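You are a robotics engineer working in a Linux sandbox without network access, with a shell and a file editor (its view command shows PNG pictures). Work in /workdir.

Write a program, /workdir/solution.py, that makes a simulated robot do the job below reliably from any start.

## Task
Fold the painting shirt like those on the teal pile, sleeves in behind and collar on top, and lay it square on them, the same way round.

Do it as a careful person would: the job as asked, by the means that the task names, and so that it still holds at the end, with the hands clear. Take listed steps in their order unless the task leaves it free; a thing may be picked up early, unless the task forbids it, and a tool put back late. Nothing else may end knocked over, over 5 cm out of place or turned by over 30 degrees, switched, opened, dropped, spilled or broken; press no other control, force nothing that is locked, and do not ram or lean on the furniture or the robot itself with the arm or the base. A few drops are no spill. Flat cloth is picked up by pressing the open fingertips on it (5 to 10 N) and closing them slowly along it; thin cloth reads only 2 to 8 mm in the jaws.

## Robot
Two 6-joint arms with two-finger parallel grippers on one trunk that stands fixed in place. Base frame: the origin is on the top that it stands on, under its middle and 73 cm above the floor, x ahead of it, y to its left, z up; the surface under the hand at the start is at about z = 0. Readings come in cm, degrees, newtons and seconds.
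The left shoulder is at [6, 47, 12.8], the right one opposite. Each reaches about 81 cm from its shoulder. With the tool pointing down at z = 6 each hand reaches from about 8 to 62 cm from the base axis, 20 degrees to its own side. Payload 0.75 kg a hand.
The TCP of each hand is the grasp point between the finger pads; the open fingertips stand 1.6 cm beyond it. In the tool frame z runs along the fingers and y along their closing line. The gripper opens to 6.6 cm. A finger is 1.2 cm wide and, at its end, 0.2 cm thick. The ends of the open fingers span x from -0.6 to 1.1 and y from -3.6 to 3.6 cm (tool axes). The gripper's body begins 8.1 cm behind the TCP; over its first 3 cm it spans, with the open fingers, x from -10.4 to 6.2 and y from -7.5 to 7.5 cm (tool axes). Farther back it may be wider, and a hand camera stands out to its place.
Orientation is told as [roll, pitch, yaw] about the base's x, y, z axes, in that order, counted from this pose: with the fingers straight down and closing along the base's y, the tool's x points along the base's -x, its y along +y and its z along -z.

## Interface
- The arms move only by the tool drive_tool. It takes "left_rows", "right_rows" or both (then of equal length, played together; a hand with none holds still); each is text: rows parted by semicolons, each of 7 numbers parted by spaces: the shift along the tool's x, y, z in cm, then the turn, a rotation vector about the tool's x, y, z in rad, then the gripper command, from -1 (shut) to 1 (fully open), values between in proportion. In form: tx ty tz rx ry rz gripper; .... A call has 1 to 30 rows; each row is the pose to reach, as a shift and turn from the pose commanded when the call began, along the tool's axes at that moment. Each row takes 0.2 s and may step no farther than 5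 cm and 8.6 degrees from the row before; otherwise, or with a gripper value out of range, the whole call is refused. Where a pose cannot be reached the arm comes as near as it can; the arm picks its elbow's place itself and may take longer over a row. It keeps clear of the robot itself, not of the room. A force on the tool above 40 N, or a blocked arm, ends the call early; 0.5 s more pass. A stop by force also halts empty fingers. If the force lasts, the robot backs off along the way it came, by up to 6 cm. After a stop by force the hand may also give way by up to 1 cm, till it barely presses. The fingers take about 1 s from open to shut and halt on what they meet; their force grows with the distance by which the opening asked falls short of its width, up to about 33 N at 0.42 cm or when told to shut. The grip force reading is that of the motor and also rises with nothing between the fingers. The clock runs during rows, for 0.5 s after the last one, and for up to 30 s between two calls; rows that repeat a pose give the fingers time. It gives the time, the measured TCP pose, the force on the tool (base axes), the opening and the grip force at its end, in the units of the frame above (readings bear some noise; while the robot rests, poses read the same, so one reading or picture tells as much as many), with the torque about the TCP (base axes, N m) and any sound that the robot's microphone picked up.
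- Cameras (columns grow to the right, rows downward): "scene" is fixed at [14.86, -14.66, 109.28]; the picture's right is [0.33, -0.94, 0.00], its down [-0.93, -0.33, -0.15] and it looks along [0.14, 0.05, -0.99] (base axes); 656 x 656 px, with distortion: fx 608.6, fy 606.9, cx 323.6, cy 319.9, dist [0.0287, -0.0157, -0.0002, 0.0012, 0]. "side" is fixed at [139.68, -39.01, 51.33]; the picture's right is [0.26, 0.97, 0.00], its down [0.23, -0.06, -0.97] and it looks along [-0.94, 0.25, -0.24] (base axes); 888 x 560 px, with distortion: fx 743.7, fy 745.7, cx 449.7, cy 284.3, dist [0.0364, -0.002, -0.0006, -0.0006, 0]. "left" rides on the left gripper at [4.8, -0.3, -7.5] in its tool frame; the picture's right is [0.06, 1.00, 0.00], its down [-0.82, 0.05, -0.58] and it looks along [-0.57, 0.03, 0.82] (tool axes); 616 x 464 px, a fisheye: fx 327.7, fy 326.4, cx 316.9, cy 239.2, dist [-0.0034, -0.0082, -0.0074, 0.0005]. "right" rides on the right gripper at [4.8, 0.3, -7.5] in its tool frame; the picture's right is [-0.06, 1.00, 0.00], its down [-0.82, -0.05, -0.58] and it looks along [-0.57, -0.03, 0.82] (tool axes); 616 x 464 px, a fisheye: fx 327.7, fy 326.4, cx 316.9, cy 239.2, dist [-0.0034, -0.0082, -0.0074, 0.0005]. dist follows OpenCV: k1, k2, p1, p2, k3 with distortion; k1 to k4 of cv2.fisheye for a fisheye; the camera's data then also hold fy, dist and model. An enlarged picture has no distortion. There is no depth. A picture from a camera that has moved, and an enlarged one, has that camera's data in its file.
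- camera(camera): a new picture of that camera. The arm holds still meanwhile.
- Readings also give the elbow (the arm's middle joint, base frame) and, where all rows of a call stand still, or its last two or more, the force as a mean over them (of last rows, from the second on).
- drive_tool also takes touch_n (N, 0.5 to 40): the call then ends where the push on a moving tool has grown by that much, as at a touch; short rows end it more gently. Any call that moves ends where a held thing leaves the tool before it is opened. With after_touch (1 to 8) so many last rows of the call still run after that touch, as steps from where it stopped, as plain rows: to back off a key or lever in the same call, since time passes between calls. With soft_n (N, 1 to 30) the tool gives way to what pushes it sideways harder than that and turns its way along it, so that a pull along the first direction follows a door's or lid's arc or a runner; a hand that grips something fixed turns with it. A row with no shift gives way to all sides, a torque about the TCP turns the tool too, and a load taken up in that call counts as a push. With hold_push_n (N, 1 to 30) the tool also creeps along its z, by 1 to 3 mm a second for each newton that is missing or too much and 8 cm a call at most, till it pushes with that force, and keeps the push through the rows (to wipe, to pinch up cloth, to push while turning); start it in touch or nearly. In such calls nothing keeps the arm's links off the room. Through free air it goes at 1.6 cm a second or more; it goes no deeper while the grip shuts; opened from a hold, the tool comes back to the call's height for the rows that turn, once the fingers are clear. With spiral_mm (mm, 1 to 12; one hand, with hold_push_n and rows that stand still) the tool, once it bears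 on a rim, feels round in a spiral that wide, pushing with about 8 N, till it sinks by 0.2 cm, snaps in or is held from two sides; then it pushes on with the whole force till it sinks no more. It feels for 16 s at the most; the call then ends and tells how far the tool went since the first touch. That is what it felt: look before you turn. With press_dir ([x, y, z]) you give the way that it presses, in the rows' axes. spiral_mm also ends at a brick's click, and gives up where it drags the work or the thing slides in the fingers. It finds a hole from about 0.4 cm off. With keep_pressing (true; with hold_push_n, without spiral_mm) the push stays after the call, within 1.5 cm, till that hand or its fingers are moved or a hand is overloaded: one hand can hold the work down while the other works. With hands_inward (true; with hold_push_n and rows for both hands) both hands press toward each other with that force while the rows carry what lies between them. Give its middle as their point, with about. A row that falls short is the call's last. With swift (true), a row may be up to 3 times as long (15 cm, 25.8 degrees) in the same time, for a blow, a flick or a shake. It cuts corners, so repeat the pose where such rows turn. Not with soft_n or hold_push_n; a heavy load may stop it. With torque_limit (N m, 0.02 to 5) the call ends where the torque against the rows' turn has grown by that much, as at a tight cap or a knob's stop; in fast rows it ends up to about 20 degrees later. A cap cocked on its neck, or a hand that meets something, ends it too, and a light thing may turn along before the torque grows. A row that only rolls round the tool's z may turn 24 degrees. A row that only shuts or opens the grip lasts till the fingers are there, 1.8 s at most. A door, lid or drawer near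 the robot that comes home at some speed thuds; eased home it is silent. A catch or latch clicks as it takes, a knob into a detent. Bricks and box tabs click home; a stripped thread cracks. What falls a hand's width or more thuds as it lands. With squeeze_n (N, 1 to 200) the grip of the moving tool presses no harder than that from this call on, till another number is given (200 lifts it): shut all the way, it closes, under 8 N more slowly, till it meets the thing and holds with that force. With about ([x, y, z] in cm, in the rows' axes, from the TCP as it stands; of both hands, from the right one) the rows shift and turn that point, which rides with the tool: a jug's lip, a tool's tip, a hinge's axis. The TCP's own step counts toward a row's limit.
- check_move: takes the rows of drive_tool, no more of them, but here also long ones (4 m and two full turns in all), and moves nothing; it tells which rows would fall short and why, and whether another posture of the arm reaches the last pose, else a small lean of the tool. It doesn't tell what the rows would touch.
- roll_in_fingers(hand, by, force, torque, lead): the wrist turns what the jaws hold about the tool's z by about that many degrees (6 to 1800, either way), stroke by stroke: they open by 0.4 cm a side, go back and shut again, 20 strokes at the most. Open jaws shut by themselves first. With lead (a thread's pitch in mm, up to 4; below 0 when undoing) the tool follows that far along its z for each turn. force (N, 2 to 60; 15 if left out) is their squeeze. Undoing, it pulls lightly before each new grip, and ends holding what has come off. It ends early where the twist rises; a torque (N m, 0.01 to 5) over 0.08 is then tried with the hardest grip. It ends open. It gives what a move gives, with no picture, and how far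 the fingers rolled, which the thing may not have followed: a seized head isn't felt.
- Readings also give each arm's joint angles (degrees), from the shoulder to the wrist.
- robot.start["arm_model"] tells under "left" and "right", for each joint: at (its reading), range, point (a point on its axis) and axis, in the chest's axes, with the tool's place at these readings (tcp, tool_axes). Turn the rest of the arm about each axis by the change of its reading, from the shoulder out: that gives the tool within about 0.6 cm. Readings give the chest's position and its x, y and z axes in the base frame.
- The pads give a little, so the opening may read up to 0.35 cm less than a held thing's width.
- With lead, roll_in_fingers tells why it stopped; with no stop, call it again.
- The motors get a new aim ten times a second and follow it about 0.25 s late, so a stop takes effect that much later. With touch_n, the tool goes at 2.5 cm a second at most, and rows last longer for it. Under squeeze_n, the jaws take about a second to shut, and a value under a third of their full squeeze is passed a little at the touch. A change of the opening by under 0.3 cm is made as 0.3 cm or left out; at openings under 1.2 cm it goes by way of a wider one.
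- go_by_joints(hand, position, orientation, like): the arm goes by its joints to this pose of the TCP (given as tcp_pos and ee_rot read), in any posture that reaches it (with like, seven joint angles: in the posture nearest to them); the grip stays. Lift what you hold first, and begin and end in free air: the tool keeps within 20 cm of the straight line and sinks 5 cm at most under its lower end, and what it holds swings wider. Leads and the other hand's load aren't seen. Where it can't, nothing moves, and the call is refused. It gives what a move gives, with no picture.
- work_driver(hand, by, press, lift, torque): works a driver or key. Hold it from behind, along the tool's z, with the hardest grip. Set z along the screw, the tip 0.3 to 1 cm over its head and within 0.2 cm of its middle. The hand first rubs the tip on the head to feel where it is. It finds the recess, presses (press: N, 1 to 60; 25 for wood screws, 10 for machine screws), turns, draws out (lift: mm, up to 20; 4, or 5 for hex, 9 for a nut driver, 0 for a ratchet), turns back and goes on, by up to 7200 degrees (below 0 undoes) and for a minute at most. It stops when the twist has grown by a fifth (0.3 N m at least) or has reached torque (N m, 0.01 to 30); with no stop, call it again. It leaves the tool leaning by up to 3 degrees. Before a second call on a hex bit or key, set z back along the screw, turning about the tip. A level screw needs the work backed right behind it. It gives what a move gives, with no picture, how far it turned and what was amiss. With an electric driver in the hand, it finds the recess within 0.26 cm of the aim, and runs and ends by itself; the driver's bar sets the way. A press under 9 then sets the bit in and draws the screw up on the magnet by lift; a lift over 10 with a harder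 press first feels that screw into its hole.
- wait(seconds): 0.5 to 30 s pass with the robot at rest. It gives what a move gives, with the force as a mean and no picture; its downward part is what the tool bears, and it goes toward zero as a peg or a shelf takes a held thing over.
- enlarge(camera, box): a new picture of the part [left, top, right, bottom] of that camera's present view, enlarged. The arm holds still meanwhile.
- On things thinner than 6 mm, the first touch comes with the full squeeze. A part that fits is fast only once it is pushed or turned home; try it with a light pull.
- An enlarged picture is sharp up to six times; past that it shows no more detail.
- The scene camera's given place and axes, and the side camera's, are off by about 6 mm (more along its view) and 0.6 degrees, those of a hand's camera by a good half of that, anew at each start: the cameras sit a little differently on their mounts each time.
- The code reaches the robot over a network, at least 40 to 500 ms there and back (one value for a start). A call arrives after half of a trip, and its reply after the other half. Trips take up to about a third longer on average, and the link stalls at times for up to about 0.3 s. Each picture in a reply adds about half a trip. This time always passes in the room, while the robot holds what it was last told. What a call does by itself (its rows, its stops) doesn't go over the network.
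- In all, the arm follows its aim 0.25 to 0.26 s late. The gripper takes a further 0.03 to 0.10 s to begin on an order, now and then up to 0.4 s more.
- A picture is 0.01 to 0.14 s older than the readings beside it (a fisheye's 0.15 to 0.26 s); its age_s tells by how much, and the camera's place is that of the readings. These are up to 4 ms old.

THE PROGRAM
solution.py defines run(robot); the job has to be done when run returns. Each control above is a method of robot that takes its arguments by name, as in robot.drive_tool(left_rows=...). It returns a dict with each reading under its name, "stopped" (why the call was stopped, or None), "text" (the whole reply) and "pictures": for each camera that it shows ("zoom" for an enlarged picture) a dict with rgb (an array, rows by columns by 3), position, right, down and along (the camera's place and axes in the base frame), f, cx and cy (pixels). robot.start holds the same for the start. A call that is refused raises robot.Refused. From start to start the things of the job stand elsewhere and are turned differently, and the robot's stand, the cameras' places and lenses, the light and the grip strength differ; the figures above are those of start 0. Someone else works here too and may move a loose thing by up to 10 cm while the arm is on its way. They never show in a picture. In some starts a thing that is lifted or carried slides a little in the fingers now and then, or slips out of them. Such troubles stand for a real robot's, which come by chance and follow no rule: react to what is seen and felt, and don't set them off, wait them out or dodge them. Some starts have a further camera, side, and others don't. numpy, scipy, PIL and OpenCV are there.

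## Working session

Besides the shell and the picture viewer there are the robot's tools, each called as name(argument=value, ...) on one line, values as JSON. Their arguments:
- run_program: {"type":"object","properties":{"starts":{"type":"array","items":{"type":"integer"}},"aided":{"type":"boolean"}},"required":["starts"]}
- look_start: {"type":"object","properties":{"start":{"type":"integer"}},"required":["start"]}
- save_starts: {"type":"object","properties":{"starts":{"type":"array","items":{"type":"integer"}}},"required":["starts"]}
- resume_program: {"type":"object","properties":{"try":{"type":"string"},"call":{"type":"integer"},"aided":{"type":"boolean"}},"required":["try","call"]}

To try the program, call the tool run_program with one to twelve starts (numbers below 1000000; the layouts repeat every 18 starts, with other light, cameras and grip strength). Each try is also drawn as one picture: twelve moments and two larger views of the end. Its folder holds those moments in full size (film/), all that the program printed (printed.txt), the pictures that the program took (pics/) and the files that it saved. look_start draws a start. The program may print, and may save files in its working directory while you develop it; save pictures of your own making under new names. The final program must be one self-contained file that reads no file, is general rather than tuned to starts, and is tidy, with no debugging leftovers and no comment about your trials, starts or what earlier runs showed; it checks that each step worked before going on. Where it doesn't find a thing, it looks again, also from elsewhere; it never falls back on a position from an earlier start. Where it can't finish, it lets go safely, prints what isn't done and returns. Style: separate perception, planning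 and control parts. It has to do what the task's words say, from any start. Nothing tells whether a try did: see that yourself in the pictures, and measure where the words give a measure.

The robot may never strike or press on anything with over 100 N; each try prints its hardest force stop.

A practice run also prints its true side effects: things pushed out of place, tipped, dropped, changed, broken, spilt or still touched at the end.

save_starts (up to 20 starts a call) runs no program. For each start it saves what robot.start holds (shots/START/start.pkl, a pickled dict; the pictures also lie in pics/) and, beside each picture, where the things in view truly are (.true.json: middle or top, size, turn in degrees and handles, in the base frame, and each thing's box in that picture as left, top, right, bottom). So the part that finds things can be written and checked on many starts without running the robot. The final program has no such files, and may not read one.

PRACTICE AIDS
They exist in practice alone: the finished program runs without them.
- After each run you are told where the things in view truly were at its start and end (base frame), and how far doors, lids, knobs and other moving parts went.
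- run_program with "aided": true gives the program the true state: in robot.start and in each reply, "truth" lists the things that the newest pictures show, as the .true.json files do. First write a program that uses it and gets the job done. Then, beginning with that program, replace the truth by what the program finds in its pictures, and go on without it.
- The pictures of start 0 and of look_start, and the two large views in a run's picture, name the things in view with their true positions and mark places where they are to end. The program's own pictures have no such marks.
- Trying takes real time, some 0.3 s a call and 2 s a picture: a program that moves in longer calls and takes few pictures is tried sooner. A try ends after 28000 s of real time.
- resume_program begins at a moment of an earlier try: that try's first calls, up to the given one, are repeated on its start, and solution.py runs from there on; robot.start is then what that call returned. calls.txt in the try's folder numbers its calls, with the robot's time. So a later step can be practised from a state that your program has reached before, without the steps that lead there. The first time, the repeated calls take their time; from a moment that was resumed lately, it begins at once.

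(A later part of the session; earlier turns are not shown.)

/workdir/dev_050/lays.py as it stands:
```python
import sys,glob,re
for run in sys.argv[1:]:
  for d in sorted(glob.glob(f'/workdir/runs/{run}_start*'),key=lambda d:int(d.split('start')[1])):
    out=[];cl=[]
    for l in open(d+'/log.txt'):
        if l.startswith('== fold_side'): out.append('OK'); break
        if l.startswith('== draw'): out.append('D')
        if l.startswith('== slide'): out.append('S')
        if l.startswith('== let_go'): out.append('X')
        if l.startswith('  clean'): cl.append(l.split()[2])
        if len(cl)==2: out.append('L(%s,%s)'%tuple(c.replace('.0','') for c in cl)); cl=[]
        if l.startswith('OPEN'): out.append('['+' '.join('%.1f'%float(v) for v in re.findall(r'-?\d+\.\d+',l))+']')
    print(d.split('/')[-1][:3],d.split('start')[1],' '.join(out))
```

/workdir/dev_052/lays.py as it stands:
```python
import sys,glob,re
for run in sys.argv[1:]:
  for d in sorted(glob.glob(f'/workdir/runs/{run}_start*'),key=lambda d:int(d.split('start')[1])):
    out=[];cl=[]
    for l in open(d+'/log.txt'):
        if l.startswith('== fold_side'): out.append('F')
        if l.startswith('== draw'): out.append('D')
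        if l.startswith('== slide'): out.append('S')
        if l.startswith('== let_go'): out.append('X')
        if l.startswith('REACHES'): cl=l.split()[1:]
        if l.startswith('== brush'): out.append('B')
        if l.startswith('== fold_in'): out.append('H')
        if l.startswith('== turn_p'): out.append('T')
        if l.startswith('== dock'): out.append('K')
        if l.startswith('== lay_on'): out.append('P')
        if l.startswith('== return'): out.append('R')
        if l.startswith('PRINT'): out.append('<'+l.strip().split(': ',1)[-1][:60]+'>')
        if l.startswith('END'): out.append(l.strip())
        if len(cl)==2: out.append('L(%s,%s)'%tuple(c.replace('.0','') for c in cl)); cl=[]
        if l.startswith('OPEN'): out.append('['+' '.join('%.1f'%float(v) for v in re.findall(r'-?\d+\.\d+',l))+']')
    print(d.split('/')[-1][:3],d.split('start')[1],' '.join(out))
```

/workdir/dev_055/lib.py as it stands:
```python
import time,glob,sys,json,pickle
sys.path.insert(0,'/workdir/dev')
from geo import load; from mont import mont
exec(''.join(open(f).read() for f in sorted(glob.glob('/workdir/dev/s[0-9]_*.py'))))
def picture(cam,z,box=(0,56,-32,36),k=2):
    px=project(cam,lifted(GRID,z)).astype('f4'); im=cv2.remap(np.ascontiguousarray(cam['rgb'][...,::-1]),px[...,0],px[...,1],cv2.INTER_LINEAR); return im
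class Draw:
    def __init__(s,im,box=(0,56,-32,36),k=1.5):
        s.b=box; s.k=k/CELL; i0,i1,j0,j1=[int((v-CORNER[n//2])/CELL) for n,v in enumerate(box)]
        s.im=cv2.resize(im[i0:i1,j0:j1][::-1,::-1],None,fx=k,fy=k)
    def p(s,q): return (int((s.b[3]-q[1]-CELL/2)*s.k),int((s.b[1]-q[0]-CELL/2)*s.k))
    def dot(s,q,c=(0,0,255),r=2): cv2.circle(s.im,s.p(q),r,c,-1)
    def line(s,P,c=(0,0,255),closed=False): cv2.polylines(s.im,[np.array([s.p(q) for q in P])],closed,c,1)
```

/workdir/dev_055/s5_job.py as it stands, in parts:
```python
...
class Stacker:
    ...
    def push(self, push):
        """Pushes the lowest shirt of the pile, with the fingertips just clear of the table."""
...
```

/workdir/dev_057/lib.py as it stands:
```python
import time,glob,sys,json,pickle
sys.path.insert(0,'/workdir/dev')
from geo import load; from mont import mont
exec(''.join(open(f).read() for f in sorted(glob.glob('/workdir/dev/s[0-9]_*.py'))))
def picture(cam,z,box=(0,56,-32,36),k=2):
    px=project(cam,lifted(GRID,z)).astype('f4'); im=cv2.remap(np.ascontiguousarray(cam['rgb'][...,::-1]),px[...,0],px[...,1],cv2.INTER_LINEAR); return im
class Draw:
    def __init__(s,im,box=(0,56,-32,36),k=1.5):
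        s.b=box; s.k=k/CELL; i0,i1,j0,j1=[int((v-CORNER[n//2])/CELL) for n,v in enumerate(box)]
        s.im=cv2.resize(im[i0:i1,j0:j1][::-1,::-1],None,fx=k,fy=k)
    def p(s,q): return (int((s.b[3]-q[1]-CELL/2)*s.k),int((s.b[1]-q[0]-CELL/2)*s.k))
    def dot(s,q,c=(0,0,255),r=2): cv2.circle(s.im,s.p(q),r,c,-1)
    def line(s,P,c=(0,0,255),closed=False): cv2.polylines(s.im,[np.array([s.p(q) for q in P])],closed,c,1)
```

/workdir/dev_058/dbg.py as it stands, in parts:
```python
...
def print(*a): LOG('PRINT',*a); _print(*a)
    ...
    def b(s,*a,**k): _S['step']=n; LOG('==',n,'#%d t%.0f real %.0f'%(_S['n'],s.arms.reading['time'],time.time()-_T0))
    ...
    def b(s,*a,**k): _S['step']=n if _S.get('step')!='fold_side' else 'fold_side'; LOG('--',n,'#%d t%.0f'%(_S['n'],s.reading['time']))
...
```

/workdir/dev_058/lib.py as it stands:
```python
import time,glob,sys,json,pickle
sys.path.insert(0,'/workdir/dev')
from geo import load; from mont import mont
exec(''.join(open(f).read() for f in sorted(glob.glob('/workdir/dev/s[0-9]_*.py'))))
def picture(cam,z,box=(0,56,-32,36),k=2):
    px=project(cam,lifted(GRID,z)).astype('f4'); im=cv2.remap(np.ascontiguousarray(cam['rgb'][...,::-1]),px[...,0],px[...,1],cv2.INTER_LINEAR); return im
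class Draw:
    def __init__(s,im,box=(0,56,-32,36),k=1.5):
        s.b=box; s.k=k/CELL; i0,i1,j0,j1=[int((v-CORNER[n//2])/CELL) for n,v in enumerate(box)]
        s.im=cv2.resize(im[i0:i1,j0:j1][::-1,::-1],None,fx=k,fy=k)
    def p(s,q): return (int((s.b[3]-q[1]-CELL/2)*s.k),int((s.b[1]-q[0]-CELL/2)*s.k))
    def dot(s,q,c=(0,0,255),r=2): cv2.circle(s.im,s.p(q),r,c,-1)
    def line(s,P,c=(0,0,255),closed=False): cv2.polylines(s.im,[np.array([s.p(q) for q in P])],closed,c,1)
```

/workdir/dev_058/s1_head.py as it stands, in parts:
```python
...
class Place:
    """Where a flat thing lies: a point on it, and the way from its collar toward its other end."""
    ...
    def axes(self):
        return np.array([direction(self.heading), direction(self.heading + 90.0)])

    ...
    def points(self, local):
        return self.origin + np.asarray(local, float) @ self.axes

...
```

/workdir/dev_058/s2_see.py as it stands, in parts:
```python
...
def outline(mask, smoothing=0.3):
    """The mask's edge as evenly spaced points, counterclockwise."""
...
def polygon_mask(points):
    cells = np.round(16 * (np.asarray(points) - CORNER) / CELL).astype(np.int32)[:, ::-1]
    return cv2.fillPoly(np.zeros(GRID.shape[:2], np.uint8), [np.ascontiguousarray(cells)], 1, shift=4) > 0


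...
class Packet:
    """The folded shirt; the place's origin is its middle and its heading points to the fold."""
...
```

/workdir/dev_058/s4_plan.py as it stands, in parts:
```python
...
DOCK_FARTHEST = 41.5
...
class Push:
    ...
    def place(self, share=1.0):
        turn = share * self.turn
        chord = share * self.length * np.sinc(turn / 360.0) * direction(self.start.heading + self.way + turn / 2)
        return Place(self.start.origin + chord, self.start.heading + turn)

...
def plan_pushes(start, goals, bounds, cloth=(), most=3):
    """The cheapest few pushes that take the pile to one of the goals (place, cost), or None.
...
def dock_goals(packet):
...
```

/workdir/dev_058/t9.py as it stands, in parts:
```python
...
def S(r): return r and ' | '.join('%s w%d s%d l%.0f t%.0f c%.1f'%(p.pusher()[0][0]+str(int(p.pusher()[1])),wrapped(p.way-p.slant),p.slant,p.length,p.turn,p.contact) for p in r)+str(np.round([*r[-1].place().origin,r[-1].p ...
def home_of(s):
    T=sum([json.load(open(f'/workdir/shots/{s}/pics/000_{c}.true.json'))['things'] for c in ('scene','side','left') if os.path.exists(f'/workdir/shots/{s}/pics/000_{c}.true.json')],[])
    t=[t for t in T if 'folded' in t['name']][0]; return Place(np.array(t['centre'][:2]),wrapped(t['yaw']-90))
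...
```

```bash
cd /workdir; ls runs/059_start11/ | head -30; grep -n "table\|PRINT\|GO stop\|stopped\|force\|blocked\|PUSH\|pushes" runs/059_start11/log.txt | cut -c1-260 | head -70
```

```text
calls.txt
film
film.png
log.txt
pics
printed.txt
solution.py
v004_.png
v005_.png
v017_.png
v033_.png
v058_let_go.png
v064_let_go.png
v070_let_go.png
v075_let_go.png
v080_let_go.png
v085_let_go.png
v090_let_go.png
v095_let_go.png
v100_let_go.png
v105_let_go.png
v118_let_go.png
v130_let_go.png
v142_let_go.png
v154_let_go.png
v166_let_go.png
w008_.png
w024_.png
w044_.png
z01_l_t3_c0.30_l14.png
42:pushes l26 w-90 s0 l20 t-23 c1.5 ->[35.3,19.7,-2.6] | l26 w-90 s0 l17 t31 c-2.3 ->[38.7,3.3,28.0]
44:    drive #53 t89.5 n5  l tip[29.2,51.0,4.1] err[0.0,-0.3,2.0] F[-0.0,-2.0,-4.0] o6.60 stopped in row 5 (left hand): the arm was blocked (forearm on something outside); the commanded pose is now the measured one[-33.0,-9.0,0.0,140.0,30.0,58.0,-122.0] [56.0,
45:PRINT Pushing anew: stopped in row 5 (left hand): the arm was blocked (forearm on something outside); the commanded pose is now the measured one
50:pushes l20 w-90 s0 l20 t-23 c1.5 ->[35.3,19.7,-2.6] | l20 w-90 s0 l17 t31 c-2.3 ->[38.7,3.3,28.0]
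52:    drive #60 t102.3 n5  l tip[28.3,52.8,5.4] err[-0.2,-0.3,3.3] F[0.0,-1.0,-5.0] o6.60 stopped in row 5 (left hand): the arm was blocked (forearm on something outside); the commanded pose is now the measured one[-33.0,-14.0,0.0,140.0,23.0,59.0,-116.0] [-2.
53:PRINT Pushing anew: stopped in row 5 (left hand): the arm was blocked (forearm on something outside); the commanded pose is now the measured one
58:pushes l20 w-90 s0 l20 t-23 c1.5 ->[35.3,19.7,-2.6] | l20 w-90 s0 l17 t31 c-2.3 ->[38.7,3.3,28.0]
60:    drive #66 t112.2 n5  l tip[27.9,55.0,10.3] err[0.1,-0.1,8.2] F[3.0,-1.0,-0.0] o6.54 stopped in row 4 (left hand): the arm was blocked (hand on something outside); the commanded pose is now the measured one[-39.0,-21.0,0.0,136.0,23.0,67.0,-118.0] [-2.0,-
61:PRINT Pushing anew: stopped in row 4 (left hand): the arm was blocked (hand on something outside); the commanded pose is now the measured one
66:pushes l26 w-90 s0 l20 t-23 c1.5 ->[35.3,19.7,-2.6] | l26 w-90 s0 l17 t31 c-2.3 ->[38.7,3.3,28.0]
68:  GO stopped left [27.1,56.9,15.1] stopped (left hand): the force on the tool passed its limit at 47 N (the readings are from after the stop); the commanded pose is now the measured one
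69:    drive #72 t121.9 n6  l tip[28.1,57.1,17.2] err[1.0,0.1,15.1] F[0.0,3.0,5.0] o5.49 stopped in row 3 (left hand): the force on the tool passed its limit at 47 N (the readings are from after the stop); the commanded pose is now the measured one[-45.0,-19.0
70:PRINT Pushing anew: stopped in row 3 (left hand): the force on the tool passed its limit at 47 N (the readings are from after the stop); the commanded pose is now the measured one
74:pushes l20 w-90 s0 l20 t-23 c1.5 ->[35.3,19.7,-2.5] | l20 w-90 s-1 l17 t31 c-2.3 ->[38.7,3.3,28.0]
76:  GO stopped left [26.3,58.8,15.1] stopped (left hand): the force on the tool passed its limit at 40 N (the readings are from after the stop); the commanded pose is now the measured one
77:    drive #77 t130.2 n6  l tip[27.7,58.0,16.8] err[1.4,-0.8,14.7] F[-2.0,-1.0,-0.0] o6.60 stopped in row 3 (left hand): the force on the tool passed its limit at 48 N (the readings are from after the stop); the commanded pose is now the measured one[-44.0,-
78:PRINT Pushing anew: stopped in row 3 (left hand): the force on the tool passed its limit at 48 N (the readings are from after the stop); the commanded pose is now the measured one
82:pushes l26 w-90 s0 l20 t-23 c1.5 ->[35.3,19.7,-2.6] | l26 w-90 s0 l17 t31 c-2.3 ->[38.7,3.3,28.0]
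84:  GO stopped left [25.6,60.7,15.1] stopped (left hand): the force on the tool passed its limit at 60 N (the readings are from after the stop); the commanded pose is now the measured one
85:    drive #82 t138.1 n6  l tip[28.2,60.0,18.5] err[2.5,-0.7,16.5] F[2.0,2.0,2.0] o5.19 stopped in row 2 (left hand): the force on the tool passed its limit at 51 N (the readings are from after the stop); the commanded pose is now the measured one[-48.0,-15.
86:PRINT Pushing anew: stopped in row 2 (left hand): the force on the tool passed its limit at 51 N (the readings are from after the stop); the commanded pose is now the measured one
90:pushes l26 w-90 s0 l20 t-23 c1.5 ->[35.3,19.7,-2.6] | l26 w-90 s0 l17 t31 c-2.3 ->[38.7,3.3,28.0]
92:  GO stopped left [24.9,62.5,15.1] stopped (left hand): the force on the tool passed its limit at 55 N (the readings are from after the stop); the commanded pose is now the measured one
93:    drive #87 t146.6 n7  l tip[28.7,61.3,19.3] err[3.7,-1.3,17.2] F[-0.0,0.0,2.0] o5.19 stopped in row 2 (left hand): the force on the tool passed its limit at 53 N (the readings are from after the stop); the commanded pose is now the measured one[-52.0,-16
94:PRINT Pushing anew: stopped in row 2 (left hand): the force on the tool passed its limit at 53 N (the readings are from after the stop); the commanded pose is now the measured one
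98:pushes l20 w-90 s0 l20 t-23 c1.5 ->[35.3,19.7,-2.6] | l20 w-90 s0 l17 t31 c-2.3 ->[38.7,3.3,28.0]
100:  GO stopped left [24.2,64.4,15.1] stopped (left hand): the force on the tool passed its limit at 45 N (the readings are from after the stop); the commanded pose is now the measured one
101:    drive #92 t154.7 n6  l tip[28.5,62.9,18.8] err[4.2,-1.5,16.7] F[0.0,2.0,-0.0] o5.29 stopped in row 2 (left hand): the force on the tool passed its limit at 49 N (the readings are from after the stop); the commanded pose is now the measured one[-51.0,-1
102:PRINT Pushing anew: stopped in row 2 (left hand): the force on the tool passed its limit at 49 N (the readings are from after the stop); the commanded pose is now the measured one
106:pushes l26 w-90 s0 l20 t-23 c1.5 ->[35.3,19.7,-2.6] | l26 w-90 s0 l17 t31 c-2.3 ->[38.7,3.3,28.0]
108:  GO stopped left [23.5,66.3,15.1] stopped (left hand): the force on the tool passed its limit at 50 N (the readings are from after the stop); the commanded pose is now the measured one
109:    drive #97 t162.8 n7  l tip[28.7,64.0,19.0] err[5.1,-2.4,16.9] F[0.0,0.0,1.0] o5.41 stopped in row 2 (left hand): the force on the tool passed its limit at 52 N (the readings are from after the stop); the commanded pose is now the measured one[-54.0,-10
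110:PRINT Pushing anew: stopped in row 2 (left hand): the force on the tool passed its limit at 52 N (the readings are from after the stop); the commanded pose is now the measured one
114:pushes l14 w-90 s0 l20 t-23 c1.5 ->[35.3,19.7,-2.6] | l14 w-90 s0 l17 t31 c-2.3 ->[38.7,3.3,28.0]
116:  GO stopped left [22.8,68.1,15.1] stopped (left hand): the force on the tool passed its limit at 40 N (the readings are from after the stop); the commanded pose is now the measured one
117:    drive #102 t171.0 n7  l tip[28.0,65.9,18.5] err[5.1,-2.3,16.4] F[0.0,0.0,1.0] o4.86 stopped in row 3 (left hand): the force on the tool passed its limit at 48 N (the readings are from after the stop); the commanded pose is now the measured one[-52.0,-1
118:PRINT Pushing anew: stopped in row 3 (left hand): the force on the tool passed its limit at 48 N (the readings are from after the stop); the commanded pose is now the measured one
122:PRINT the pile doesn't go where it is pushed
125:pushes l14 w-90 s0 l20 t-23 c1.5 ->[35.3,19.7,-2.6] | l14 w-90 s0 l17 t31 c-2.3 ->[38.7,3.3,28.0]
136:pushes l20 w-90 s-3 l19 t14 c-1.0 ->[40.8,1.7,24.0]
147:pushes r26 w90 s0 l20 t-35 c2.3 ->[36.0,20.9,3.1] | l20 w90 s0 l18 t18 c-1.2 ->[32.3,38.8,20.8]
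158:pushes l15 w90 s0 l3 t2 c-0.8 ->[37.8,21.9,1.6] | l20 w90 s3 l18 t19 c-1.4 ->[33.4,38.8,20.8]
169:pushes l14 w90 s2 l19 t19 c-1.3 ->[33.4,38.8,20.8]
```

```bash
cd /workdir/dev; tail -12 ../runs/059_start11/printed.txt | cut -c1-400; cat > t21.py <<'E'
from t9 import *
import lib
SH=[(22,70),(22,68),(13,62),(20,63),(23,61),(23,61),(21.5,70),(20,61),(15,64),(22,68),(11,62),(19.5,63),(19,68),(20.5,66),(22,60),(21,60),(16,67),(19,64)]
def dist(p,c): return np.linalg.norm(np.maximum([p[0]-c[0],c[1]-p[1]],0))
def clr(push,c,run_up=2.5):
    h,path=push.path(run_up)
    if h!='left': return 99,99
    return min(dist(p.tip-21.6*p.axes[:,2],c) for p in path)-7.5,min(dist(p.tip-11*p.axes[:,2],c) for p in path)-9
lib.PUSH_TILT=3.
for leans in ((20,28,15,35),(18,14,24,30,35),(14,18,24,30,35)):
  lib.PUSH_LEANS=leans; print(leans)
  for s in range(18):
    pk=Packet(Place(np.array([15.3,-12.3]),30.),H,0,0)
    cloth=outline(polygon_mask(pk.place.points(H*[[1,1],[1,-1],[-1,-1],[-1,1]])))[::4]
    home=home_of(s); b=np.maximum([DOCK_FARTHEST,42],home.origin+1.5)
    r=plan_pushes(home,dock_goals(pk),b,cloth)
    print(s,np.round([*home.origin,home.heading]),SH[s],'true',np.round(clr(r[0],SH[s]),1),'cons',np.round(clr(r[0],(23,60)),1),S(r))
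E
python3 t21.py
```

```text
Pushing anew: stopped in row 5 (left hand): the arm was blocked (forearm on something outside); the commanded pose is now the measured one
Pushing anew: stopped in row 5 (left hand): the arm was blocked (forearm on something outside); the commanded pose is now the measured one
Pushing anew: stopped in row 4 (left hand): the arm was blocked (hand on something outside); the commanded pose is now the measured one
Pushing anew: stopped in row 3 (left hand): the force on the tool passed its limit at 47 N (the readings are from after the stop); the commanded pose is now the measured one
Pushing anew: stopped in row 3 (left hand): the force on the tool passed its limit at 48 N (the readings are from after the stop); the commanded pose is now the measured one
Pushing anew: stopped in row 2 (left hand): the force on the tool passed its limit at 51 N (the readings are from after the stop); the commanded pose is now the measured one
Pushing anew: stopped in row 2 (left hand): the force on the tool passed its limit at 53 N (the readings are from after the stop); the commanded pose is now the measured one
Pushing anew: stopped in row 2 (left hand): the force on the tool passed its limit at 49 N (the readings are from after the stop); the commanded pose is now the measured one
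Pushing anew: stopped in row 2 (left hand): the force on the tool passed its limit at 52 N (the readings are from after the stop); the commanded pose is now the measured one
Pushing anew: stopped in row 3 (left hand): the force on the tool passed its limit at 48 N (the readings are from after the stop); the commanded pose is now the measured one
(20, 28, 15, 35)
0 [34. 48. 14.] (22, 70) true [0.5 1.8] cons [-0.9 -1. ] l20 w-90 s0 l20 t-23 c1.5 | l20 w-90 s-1 l25 t39 c-2.0[39.  4. 30.]
1 [31. 48. -8.] (22, 68) true [1.9 1. ] cons [-1.8 -1.1] l20 w-90 s0 l46 t38 c-1.1[39.  4. 30.]
2 [ 31.  43. -12.] (13, 62) true [10.6 10.7] cons [1.2 0.5] l20 w-90 s2 l41 t42 c-1.3[39.  4. 30.]
3 [39. 35. -6.] (20, 63) true [15.1 15.2] cons [11.3 11.2] l20 w-90 s0 l15 t-9 c0.8 | l20 w-90 s0 l17 t45 c-3.5[39.  4. 30.]
4 [31. 38. -2.] (23, 61) true [-0.6  0.1] cons [-0.9 -0.5] l20 w-90 s-1 l36 t32 c-1.2[39.  4. 30.]
5 [ 28.  35. -10.] (23, 61) true [0.6 2. ] cons [-0.   1.2] l20 w-90 s0 l27 t49 c-2.3 | l20 w-90 s0 l7 t-9 c1.7[39.  4. 30.]
6 [41. 52.  9.] (21.5, 70) true [9.3 9. ] cons [7.8 7.4] l20 w-90 s0 l27 t-32 c1.5 | l20 w-90 s0 l23 t53 c-3.1[39.  4. 30.]
7 [32. 36. -8.] (20, 61) true [6.2 6.4] cons [3.  3.4] l20 w-90 s0 l33 t38 c-1.5[39.  4. 30.]
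8 [38. 41.  4.] (15, 64) true [15.1 15.1] cons [6.8 6.4] l20 w-90 s0 l16 t-20 c1.5 | l20 w-90 s-1 l21 t46 c-2.8[39.  4. 30.]
9 [ 39.  51. -24.] (22, 68) true [10.7 10.5] cons [6.1 6.4] l20 w-90 s0 l51 t50 c-1.3[40.  2. 26.]
10 [32. 46.  2.] (11, 62) true [11.5 10.7] cons [-0.5 -1.3] l20 w-90 s-3 l45 t24 c-0.7[41.  2. 26.]
11 [32. 39. 20.] (19.5, 63) true [0.2 2.1] cons [-4.4 -2.5] l20 w-90 s0 l20 t-23 c1.5 | l20 w-90 s0 l17 t33 c-2.5[39.  4. 30.]
12 [ 34.  43. -25.] (19, 68) true [12.8 12.6] cons [4.9 5.1] l20 w-90 s4 l41 t55 c-1.7[39.  4. 30.]
13 [30. 40. -8.] (20.5, 66) true [4.3 4.9] cons [ 0.3 -0.5] l20 w-90 s1 l38 t38 c-1.3[39.  4. 30.]
14 [35. 39. 14.] (22, 60) true [1.7 2.4] cons [0.7 1.5] l20 w-90 s0 l14 t-24 c2.3 | l20 w-90 s0 l22 t40 c-2.3[39.  4. 30.]
15 [ 34.  38. -22.] (21, 60) true [8.6 9. ] cons [7.1 7.1] l20 w-90 s3 l36 t52 c-1.9[39.  4. 30.]
16 [31. 41.  4.] (16, 67) true [6.1 7.2] cons [-2.5 -2.5] l20 w-90 s-2 l40 t22 c-0.7[40.  2. 26.]
17 [36. 46. -1.] (19, 64) true [7.6 6.7] cons [2.9 2.6] l20 w-90 s-4 l44 t24 c-0.7[41.  2. 23.]
(18, 14, 24, 30, 35)
0 [34. 48. 14.] (22, 70) true [0.9 2.1] cons [-0.7 -0.9] l18 w-90 s0 l20 t-23 c1.5 | l18 w-90 s-1 l25 t39 c-2.0[39.  4. 30.]
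1 [31. 48. -8.] (22, 68) true [1.9 1.1] cons [-1.6 -0.9] l18 w-90 s0 l46 t38 c-1.1[39.  4. 30.]
2 [ 31.  43. -12.] (13, 62) true [10.9 10.7] cons [1.6 0.5] l18 w-90 s2 l41 t42 c-1.3[39.  4. 30.]
3 [39. 35. -6.] (20, 63) true [15.3 15.4] cons [11.4 11.3] l18 w-90 s0 l15 t-9 c0.8 | l18 w-90 s0 l17 t45 c-3.5[39.  4. 30.]
4 [31. 38. -2.] (23, 61) true [-0.4  0.4] cons [-0.7 -0.3] l18 w-90 s-1 l36 t32 c-1.2[39.  4. 30.]
5 [ 28.  35. -10.] (23, 61) true [1.1 2.3] cons [0.3 1.4] l18 w-90 s0 l27 t49 c-2.3 | l18 w-90 s0 l7 t-9 c1.7[39.  4. 30.]
6 [41. 52.  9.] (21.5, 70) true [9.4 9. ] cons [7.9 7.5] l18 w-90 s0 l27 t-32 c1.5 | l18 w-90 s0 l23 t53 c-3.1[39.  4. 30.]
7 [32. 36. -8.] (20, 61) true [6.3 6.5] cons [3.2 3.5] l18 w-90 s0 l33 t38 c-1.5[39.  4. 30.]
8 [38. 41.  4.] (15, 64) true [15.2 15.2] cons [6.9 6.5] l18 w-90 s0 l16 t-20 c1.5 | l18 w-90 s-1 l21 t46 c-2.8[39.  4. 30.]
9 [ 39.  51. -24.] (22, 68) true [10.8 10.6] cons [6.4 6.4] l18 w-90 s0 l51 t50 c-1.3[40.  2. 26.]
10 [32. 46.  2.] (11, 62) true [11.5 10.7] cons [-0.5 -1.3] l18 w-90 s-3 l45 t24 c-0.7[41.  2. 26.]
11 [32. 39. 20.] (19.5, 63) true [0.8 2.4] cons [-3.8 -2.2] l18 w-90 s0 l20 t-23 c1.5 | l18 w-90 s0 l17 t33 c-2.5[39.  4. 30.]
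12 [ 34.  43. -25.] (19, 68) true [13.2 12.6] cons [5.  5.2] l18 w-90 s4 l41 t55 c-1.7[39.  4. 30.]
13 [30. 40. -8.] (20.5, 66) true [4.5 5.1] cons [ 0.2 -0.4] l18 w-90 s1 l38 t38 c-1.3[39.  4. 30.]
14 [35. 39. 14.] (22, 60) true [2.  2.7] cons [1.  1.7] l18 w-90 s0 l14 t-24 c2.3 | l18 w-90 s0 l22 t40 c-2.3[39.  4. 30.]
15 [ 34.  38. -22.] (21, 60) true [8.9 9. ] cons [7.4 7.1] l18 w-90 s3 l36 t52 c-1.9[39.  4. 30.]
16 [31. 41.  4.] (16, 67) true [6.4 7.4] cons [-2.5 -2.3] l18 w-90 s-2 l40 t22 c-0.7[40.  2. 26.]
17 [36. 46. -1.] (19, 64) true [7.6 6.8] cons [3.2 2.6] l18 w-90 s-4 l44 t24 c-0.7[41.  2. 23.]
(14, 18, 24, 30, 35)
0 [34. 48. 14.] (22, 70) true [1.9 2.7] cons [-0.4 -0.8] l14 w-90 s0 l20 t-23 c1.5 | l14 w-90 s-1 l25 t39 c-2.0[39.  4. 30.]
1 [31. 48. -8.] (22, 68) true [1.8 1.3] cons [-0.9 -1. ] l14 w-90 s0 l46 t38 c-1.1[39.  4. 30.]
2 [ 31.  43. -12.] (13, 62) true [11.5 10.7] cons [1.4 0.5] l14 w-90 s2 l41 t42 c-1.3[39.  4. 30.]
3 [39. 35. -6.] (20, 63) true [15.7 15.7] cons [11.7 11.6] l14 w-90 s0 l15 t-9 c0.8 | l14 w-90 s0 l17 t45 c-3.5[39.  4. 30.]
4 [31. 38. -2.] (23, 61) true [0.3 0.9] cons [-0.2  0.2] l14 w-90 s-1 l36 t32 c-1.2[39.  4. 30.]
5 [ 28.  35. -10.] (23, 61) true [2.1 2.9] cons [1.3 2. ] l14 w-90 s0 l27 t49 c-2.3 | l14 w-90 s0 l7 t-9 c1.7[39.  4. 30.]
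6 [41. 52.  9.] (21.5, 70) true [9.6 9.2] cons [8.1 7.6] l14 w-90 s0 l27 t-32 c1.5 | l14 w-90 s0 l23 t53 c-3.1[39.  4. 30.]
7 [32. 36. -8.] (20, 61) true [6.8 6.9] cons [3.7 3.9] l14 w-90 s0 l33 t38 c-1.5[39.  4. 30.]
8 [38. 41.  4.] (15, 64) true [15.6 15.5] cons [7.  6.7] l14 w-90 s0 l16 t-20 c1.5 | l14 w-90 s-1 l21 t46 c-2.8[39.  4. 30.]
9 [ 39.  51. -24.] (22, 68) true [11.1 10.9] cons [7.2 6.4] l14 w-90 s0 l51 t50 c-1.3[40.  2. 26.]
10 [32. 46.  2.] (11, 62) true [11.6 10.7] cons [-0.4 -1.3] l14 w-90 s-3 l45 t24 c-0.7[41.  2. 26.]
11 [32. 39. 20.] (19.5, 63) true [2.  3.1] cons [-2.6 -1.5] l14 w-90 s0 l20 t-23 c1.5 | l14 w-90 s0 l17 t33 c-2.5[39.  4. 30.]
12 [ 34.  43. -25.] (19, 68) true [13.6 12.6] cons [5.5 5.6] l14 w-90 s4 l41 t55 c-1.7[39.  4. 30.]
13 [30. 40. -8.] (20.5, 66) true [5.2 5.6] cons [ 0.2 -0.1] l14 w-90 s1 l38 t38 c-1.3[39.  4. 30.]
14 [35. 39. 14.] (22, 60) true [2.7 3.1] cons [1.7 2.2] l14 w-90 s0 l14 t-24 c2.3 | l14 w-90 s0 l22 t40 c-2.3[39.  4. 30.]
15 [ 34.  38. -22.] (21, 60) true [9.6 9. ] cons [8.1 7.1] l14 w-90 s3 l36 t52 c-1.9[39.  4. 30.]
16 [31. 41.  4.] (16, 67) true [7.3 7.9] cons [-2.2 -1.9] l14 w-90 s-2 l40 t22 c-0.7[40.  2. 26.]
17 [36. 46. -1.] (19, 64) true [7.6 6.9] cons [3.5 2.6] l14 w-90 s-4 l44 t24 c-0.7[41.  2. 23.]
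```

```bash
cd /workdir; grep -h "GO stopped" runs/05[0-8]_*/log.txt | cut -c1-200 | head -20; grep -c "REFUSED" runs/058_*/log.txt; grep -h "REFUSED" runs/058_*/log.txt | cut -c1-220 | head; python3 dev/lays.py 058
```

```text
  GO stopped left [27.1,58.9,15.1] stopped (left hand): the force on the tool passed its limit at 40 N (the readings are from after the stop); the commanded pose is now the measured one
  GO stopped left [26.4,60.8,15.1] stopped (left hand): the force on the tool passed its limit at 40 N (the readings are from after the stop); the commanded pose is now the measured one
  GO stopped left [25.7,62.7,15.1] stopped (left hand): the force on the tool passed its limit at 45 N (the readings are from after the stop); the commanded pose is now the measured one
  GO stopped left [25.0,64.5,15.1] stopped (left hand): the force on the tool passed its limit at 51 N (the readings are from after the stop); the commanded pose is now the measured one
  GO stopped left [24.3,66.4,15.1] stopped (left hand): the force on the tool passed its limit at 45 N (the readings are from after the stop); the commanded pose is now the measured one
  GO stopped left [23.6,68.3,15.1] stopped (left hand): the force on the tool passed its limit at 41 N (the readings are from after the stop); the commanded pose is now the measured one
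runs/058_start12/log.txt:0
runs/058_start13/log.txt:0
runs/058_start14/log.txt:0
runs/058_start15/log.txt:0
runs/058_start16/log.txt:0
runs/058_start17/log.txt:0
runs/058_start18/log.txt:0
runs/058_start19/log.txt:0
runs/058_start20/log.txt:0
runs/058_start21/log.txt:0
runs/058_start22/log.txt:0
runs/058_start23/log.txt:1
REFUSED go_by_joints left [29.0,56.0,32.6] it found no way there; nothing moved
058 12 D L(13,17) [1.3 0.3 0.3 0.5 0.0] L(17,17) [0.0 0.7 0.5 0.3 0.0] F S F S H T K P R OK END #242 real 1698
058 13 D L(10.5,17) [7.7 0.8 1.4 1.8 0.0] L(17,17) [0.0 0.7 0.3 0.2 0.0] F S F S H T K P R OK END #262 real 1957
058 14 D L(7.5,17) [9.8 1.1 3.3 2.5 0.0] S [0.3 0.8 0.8 2.4 0.0] L(17,17) [0.0 0.7 0.6 0.6 0.0] F S F S H T K P R OK END #305 real 2063
058 15 D L(13.5,17) [1.1 0.6 0.5 1.3 0.0] L(17,17) [0.0 0.6 0.3 0.0 0.0] F S F S H T K P R OK END #283 real 1817
058 16 D L(12.5,17) [1.9 0.5 0.3 0.2 0.0] L(17,17) [0.8 0.8 0.4 0.3 0.0] F S F S H T K <stopped in row 19 (left hand): the force on the tool passed > X P <the jaws took too little cloth> X <the jaws took too little cloth> X <the jaws took too little cloth> X <the jaws took too little cloth> X <the shirt can't be drawn onto the pile> X R <the left hand can't reach [ 5.7 -8.   0. ]> X <the left hand can't reach [ 5.8 -7.9  0. ]> X M L(8.5,8.5) [10.6 1.4 1.5 2.5 0.0] U L(10,11.5) L(10.5,7.5) [10.5 1.1 3.7 1.8 0.0] L(13,12.5) [3.2 0.7 1.9 1.3 0.0] <the left hand can't reach [7.9 6.1 0. ]> X [3.5 0.7 2.0 1.3 0.0] <the left hand can't reach [7.9 6.  0. ]> X [3.3 0.7 1.9 1.2 0.0] M S [0.2 0.8 2.2 0.5 0.0] S [2.4 0.7 0.7 0.2 0.0] L(17,17) [0.1 0.7 0.2 0.6 0.0] F S F S H <PRINT EXC KeyboardInterrupt()> END #516 real 3301
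058 17 D L(7.5,17) [9.6 0.8 2.0 1.4 0.0] L(16.5,16) [3.5 0.9 1.7 1.9 0.0] L(17,17) [0.0 0.7 0.4 0.1 0.0] F S F S H T K <stopped in row 26 (left hand): the force on the tool passed > X P R OK END #277 real 1962
058 18 D L(17,17) <the jaws took too little cloth> X L(12.5,10) [7.0 0.8 1.2 0.8 0.0] L(14.5,17) [1.2 0.9 1.8 0.7 0.0] L(12.5,17) [0.8 0.9 1.0 0.2 0.0] F S F S H <the jaws took too little cloth> X H T K P R OK END #309 real 2274
058 19 D L(15,17) [0.0 0.8 0.6 2.4 0.0] L(17,17) [0.0 0.5 0.3 0.1 0.0] F S F S H T K P R OK END #238 real 1724
058 20 D L(14,17) [5.0 0.5 0.5 0.8 0.0] L(17,17) [0.0 0.6 0.4 0.5 0.0] F S F S <the jaws took too little cloth> X F <the jaws took too little cloth> X F S <the jaws took too little cloth> X <the jaws don't hold the cloth> X [9.9 0.8 1.8 2.2 0.0] L(17,17) <the jaws took too little cloth> X [13.0 1.2 3.0 1.9 0.0] S [12.4 1.3 2.6 2.1 0.0] B [7.2 0.8 2.1 2.3 0.0] L(15.5,17) [0.2 1.0 1.1 0.3 0.0] S [9.5 1.0 0.9 0.3 0.0] L(15,17) [0.0 0.7 0.4 0.6 0.0] F S F S H T K P R OK END #465 real 3054
058 21 D L(7.5,17) [7.3 0.4 1.4 2.1 0.0] L(17,17) [0.2 0.8 0.3 0.0 0.0] F S F S H T K P R OK END #247 real 1702
058 22 D L(7.5,17) [14.8 1.2 0.6 2.2 0.0] S [10.4 0.9 0.7 1.9 0.0] L(15,17) [0.8 1.1 0.6 0.0 0.0] S [0.7 1.1 0.8 0.0 0.0] B [3.0 1.1 4.3 4.9 0.0] L(15,17) [0.4 1.0 0.3 0.0 0.0] F S F S <the first side isn't folded well (uneven)> X [12.8 0.9 1.2 0.6 0.0] S [12.2 0.9 1.2 0.8 0.0] B [8.7 0.9 1.5 0.8 0.0] L(13,17) [6.2 0.8 0.8 0.6 0.0] L(16,17) [0.1 0.9 0.2 0.3 0.0] F S F S H T K P R OK END #464 real 2524
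058 23 D L(7.5,17) [14.5 1.0 1.1 1.6 0.0] L(16.5,12) [1.7 0.7 0.4 0.4 0.0] L(17,17) [0.1 0.6 0.2 0.0 0.0] F S F S H T K P R OK END #277 real 1960
```

```bash
cd /workdir; grep -n "pinched\|PRINT\|^==\|shift" runs/058_start20/log.txt | cut -c1-150 | head -90
```

```text
4:== run #4 t3 real 9
7:== seek_collar #5 t3 real 11
9:  shift [-0.75,-1.25]
14:  pinched r[21.4,-1.3,0.1] want[21.4,-1.3] lean[0.0,0.0] o0.20
21:== lay_out #17 t27 real 107
23:  shift [-0.75,-1.0]
24:  shift [0.5,-0.75]
29:  pinched l[23.1,6.6,0.5] want[22.9,7.3] lean[12.0,-14.0] o0.36
32:  pinched r[28.9,-11.3,0.6] want[28.7,-11.5] lean[4.0,16.0] o0.29
45:== lay_out #36 t70 real 315
47:  shift [-0.75,-1.25]
48:  shift [0.25,0.25]
53:  pinched l[10.4,12.5,0.6] want[10.4,12.7] lean[-12.0,-24.0] o0.29
56:  pinched r[11.3,-7.9,0.6] want[11.1,-8.1] lean[-12.0,24.0] o0.29
67:== fold_side #55 t115 real 504
78:  shift [-0.75,-1.25]
79:  shift [-0.75,-1.5]
84:  pinched l[18.5,11.7,0.2] want[18.4,11.7] lean[0.0,0.0] o0.27
87:  pinched r[46.9,5.5,0.5] want[46.8,5.5] lean[34.0,18.0] o0.42
96:== fold_side #83 t169 real 792
111:  shift [-1.25,-1.0]
112:  shift [-0.25,-1.25]
117:  pinched r[15.5,-13.8,0.0] want[15.6,-14.0] lean[0.0,0.0] o0.09
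121:  pinched l[46.5,-6.1,1.1] want[46.5,-6.0] lean[30.0,-18.0] o0.21
126:  pinched r[15.6,-14.1,0.2] want[15.6,-14.0] lean[1.0,7.0] o0.00
132:  pinched r[15.5,-14.2,0.2] want[15.6,-14.0] lean[-1.0,-6.0] o0.00
134:PRINT Once more: the jaws took too little cloth
135:== let_go #117 t233 real 994
138:== fold_side #119 t237 real 1010
144:  shift [-1.25,-1.0]
145:  shift [-0.25,-1.5]
150:  pinched r[16.2,-15.2,0.0] want[16.2,-15.3] lean[0.0,0.0] o0.00
154:  pinched l[47.9,-5.5,1.1] want[47.8,-5.5] lean[34.0,-18.0] o0.25
159:  pinched r[16.2,-15.4,0.2] want[16.2,-15.3] lean[1.0,7.0] o0.00
165:  pinched r[16.2,-15.4,0.2] want[16.2,-15.3] lean[-1.0,-6.0] o0.00
167:PRINT Once more: the jaws took too little cloth
168:== let_go #144 t281 real 1172
171:== fold_side #146 t285 real 1192
186:  shift [-1.25,-1.0]
187:  shift [-0.25,-1.25]
192:  pinched r[15.5,-13.7,0.0] want[15.4,-14.0] lean[0.0,0.0] o0.00
196:  pinched l[46.8,-5.9,1.1] want[46.8,-5.5] lean[32.0,-18.0] o0.29
201:  pinched r[15.5,-14.2,0.2] want[15.4,-14.0] lean[1.0,7.0] o0.00
207:  pinched r[15.4,-13.9,0.3] want[15.4,-14.0] lean[-1.0,-6.0] o0.00
209:PRINT Once more: the jaws took too little cloth
210:== let_go #180 t348 real 1400
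213:PRINT This attempt has failed: the jaws don't hold the cloth
214:== let_go #182 t351 real 1417
217:== run #184 t355 real 1419
225:== lay_out #187 t360 real 1425
227:  shift [-0.75,-0.0]
228:  shift [0.5,-1.0]
233:  pinched l[10.9,9.1,0.8] want[10.9,9.3] lean[-10.0,-45.0] o0.00
237:  pinched r[15.7,-11.7,0.3] want[15.6,-11.9] lean[-6.0,13.0] o0.29
242:  pinched l[11.1,8.4,0.9] want[10.9,9.3] lean[-3.0,-45.0] o0.00
248:  pinched l[11.3,8.5,1.0] want[10.9,9.3] lean[-16.0,-45.0] o0.00
250:PRINT Spreading anew: the jaws took too little cloth
251:== let_go #209 t399 real 1603
282:== lay_out #232 t451 real 1737
284:  shift [-0.25,-0.75]
285:  shift [-0.0,-0.25]
290:  pinched l[12.1,-5.2,0.6] want[12.2,-5.2] lean[-18.0,-14.0] o0.36
293:  pinched r[13.6,-23.1,0.4] want[13.4,-23.3] lean[-8.0,12.0] o0.39
317:== lay_out #260 t514 real 1912
319:  shift [-0.75,-1.0]
320:  shift [-0.25,0.25]
325:  pinched l[19.6,10.3,0.5] want[19.3,11.2] lean[-6.0,-15.0] o0.34
328:  pinched r[19.0,-8.9,0.3] want[19.0,-9.1] lean[-6.0,11.0] o0.26
339:== fold_side #279 t563 real 2033
350:  shift [-0.75,-1.25]
351:  shift [-0.75,-1.25]
356:  pinched l[16.0,12.4,0.2] want[16.1,12.5] lean[0.0,0.0] o0.26
359:  pinched r[46.5,4.9,0.4] want[46.4,4.9] lean[30.0,16.0] o0.49
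368:== fold_side #307 t624 real 2177
383:  shift [-1.25,-1.0]
384:  shift [0.5,-1.25]
389:  pinched r[16.3,-13.6,0.0] want[16.2,-13.7] lean[0.0,0.0] o0.25
392:  pinched l[46.6,-6.0,1.1] want[46.5,-5.8] lean[32.0,-18.0] o0.35
401:== fold_in_half #337 t689 real 2350
406:  shift [-0.5,-0.75]
407:  shift [0.75,-1.0]
412:  pinched l[11.6,7.9,0.8] want[11.7,8.0] lean[-12.0,-28.0] o0.20
416:  pinched r[12.5,-5.1,0.8] want[12.4,-5.4] lean[-12.0,23.0] o0.39
421:  pinched l[11.6,7.9,0.4] want[11.7,8.0] lean[-6.0,-31.0] o0.42
429:== turn_packet #363 t739 real 2533
435:  shift [-1.0,0.75]
440:  pinched r[33.4,0.6,0.2] want[33.4,0.7] lean[5.0,1.0] o0.55
451:== dock_pile #381 t779 real 2671
471:== lay_on_pile #402 t827 real 2714
477:  shift [-1.0,0.25]
```

```bash
cd /workdir; ls runs/058_start20/ | grep "^[vw]" | tr '\n' ' '; python3 - <<'E'
import cv2,glob,numpy as np
d='runs/058_start20/'
vs=sorted(glob.glob(d+'v*fold_side*'))[3:8]; ws=[w for w in sorted(glob.glob(d+'w*fold_side*'))][2:8]
print(vs,ws)
row1=[cv2.imread(v)[60:560,230:760] for v in vs[1:4]]
row2=[cv2.resize(cv2.imread(w),(265,265)) for w in ws]
a=np.hstack(row1); b=np.hstack(row2); b=np.pad(b,((0,0),(0,max(0,a.shape[1]-b.shape[1])),(0,0)))
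cv2.imwrite('dev/m1.png',np.vstack([a,b[:,:a.shape[1]]]))
E
sed -n 111,133p runs/058_start20/log.txt | cut -c1-200
```

```text
v004_.png v005_run.png v017_seek_collar.png v036_lay_out.png v055_lay_out.png v056_fold_side.png v065_fold_side.png v079_fold_side.png v086_fold_side.png v095_fold_side.png v122_fold_side.png v149_fold_side.png v158_fold_side.png v187_run.png v214_let_go.png v223_slide.png v232_stroke.png v251_lay_out.png v260_slide.png v279_lay_out.png v280_fold_side.png v289_fold_side.png v303_fold_side.png v310_fold_side.png v319_fold_side.png v333_fold_side.png v340_fold_in_half.png v359_fold_in_half.png v366_turn_packet.png v381_turn_packet.png v382_dock_pile.png v392_dock_pile.png v402_dock_pile.png v403_lay_on_pile.png v419_lay_on_pile.png v422_lay_on_pile.png v429_lay_on_pile.png v434_laid.png v435_return_pile.png v445_return_pile.png v455_return_pile.png v465_return_pile.png w008_seek_collar.png w021_lay_out.png w022_lay_out.png w040_lay_out.png w041_lay_out.png w069_fold_side.png w070_fold_side.png w099_fold_side.png w100_fold_side.png w126_fold_side.png w127_fold_side.png w162_fold_side.png w163_fold_side.png w191_lay_out.png w192_lay_out.png w236_lay_out.png w237_lay_out.png w264_lay_out.png w265_lay_out.png w293_fold_side.png w294_fold_side.png w323_fold_side.png w324_fold_side.png w344_fold_in_half.png w345_fold_in_half.png w369_turn_packet.png w407_lay_on_pile.png w408_lay_on_pile.png ['runs/058_start20/v086_fold_side.png', 'runs/058_start20/v095_fold_side.png', 'runs/058_start20/v122_fold_side.png', 'runs/058_start20/v149_fold_side.png', 'runs/058_start20/v158_fold_side.png'] ['runs/058_start20/w099_fold_side.png', 'runs/058_start20/w100_fold_side.png', 'runs/058_start20/w126_fold_side.png', 'runs/058_start20/w127_fold_side.png', 'runs/058_start20/w162_fold_side.png',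 'runs/058_start20/w163_fold_side.png']
  shift [-1.25,-1.0]
  shift [-0.25,-1.25]
    drive #101 t205.5 n2  r tip[15.4,-16.3,3.2] err[0.2,0.0,0.2] F[3.0,6.0,1.0] o4.60 l tip[45.5,-7.9,3.1] err[0.2,0.1,-0.1] F[-9.0,15.0,0.0] o4.59 
    drive #102 t206.7 n1  r tip[15.1,-16.4,1.8] err[0.0,-0.1,-0.0] F[0.0,0.0,4.0] o4.60 l tip[45.2,-7.7,1.1] err[-0.0,0.3,-0.9] F[4.0,-6.0,3.0] o4.59 
    drive #103 t209.3 n8 8.0 r tip[15.2,-16.1,0.0] err[0.1,0.2,-1.8] F[2.0,-2.0,18.0] o4.52 
    drive #104 t211.1 n4 8.0 r tip[15.4,-14.3,0.0] err[0.0,-0.2,-1.8] F[-2.0,-9.0,13.0] o0.09 
  pinched r[15.5,-13.8,0.0] want[15.6,-14.0] lean[0.0,0.0] o0.09
    drive #105 t212.5 n2  r tip[15.2,-15.3,0.3] err[-0.0,0.2,-0.0] F[1.0,7.0,-2.0] o2.96 
    drive #106 t215.1 n8 8.0 l tip[45.4,-8.1,1.1] err[0.1,-0.0,-0.9] F[4.0,-6.0,12.0] o4.60 
    drive #107 t216.9 n4 8.0 l tip[46.2,-6.7,1.0] err[-0.2,-0.6,-1.0] F[4.0,-10.0,9.0] o0.21 
  pinched l[46.5,-6.1,1.1] want[46.5,-6.0] lean[30.0,-18.0] o0.21
    drive #108 t218.2 n2  r tip[15.1,-16.4,2.9] err[-0.1,-0.0,-0.1] F[1.0,7.0,-0.0] o4.58 
    drive #109 t219.4 n1  r tip[15.2,-16.3,1.7] err[-0.1,-0.0,-0.1] F[-0.0,2.0,4.0] o4.58 
    drive #110 t221.9 n8 8.0 r tip[15.3,-16.3,0.2] err[-0.0,-0.0,-1.6] F[1.0,-2.0,14.0] o4.62 
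    drive #111 t223.7 n4 8.0 r tip[15.6,-14.5,0.0] err[0.0,-0.4,-1.8] F[-1.0,-8.0,3.0] o0.00 
  pinched r[15.6,-14.1,0.2] want[15.6,-14.0] lean[1.0,7.0] o0.00
    drive #112 t225.0 n2  r tip[15.3,-15.3,0.8] err[-0.1,0.2,0.5] F[2.0,6.0,-4.0] o3.00 
    drive #113 t226.3 n2  r tip[15.3,-16.0,3.4] err[0.1,0.3,0.4] F[-2.0,-6.0,-0.0] o4.60 
    drive #114 t227.5 n1  r tip[15.1,-16.7,2.3] err[-0.0,-0.1,0.5] F[0.0,1.0,3.0] o4.60 
    drive #115 t230.1 n8 8.0 r tip[15.2,-16.4,0.2] err[0.0,0.1,-1.6] F[0.0,-3.0,18.0] o4.51 
    drive #116 t231.8 n4 8.0 r tip[15.5,-14.7,0.0] err[-0.0,-0.4,-1.8] F[-2.0,-9.0,9.0] o0.00 
  pinched r[15.5,-14.2,0.2] want[15.6,-14.0] lean[-1.0,-6.0] o0.00
    drive #117 t233.2 n2  r tip[15.2,-15.7,0.4] err[-0.0,0.1,0.1] F[1.0,7.0,-4.0] o3.00 
```

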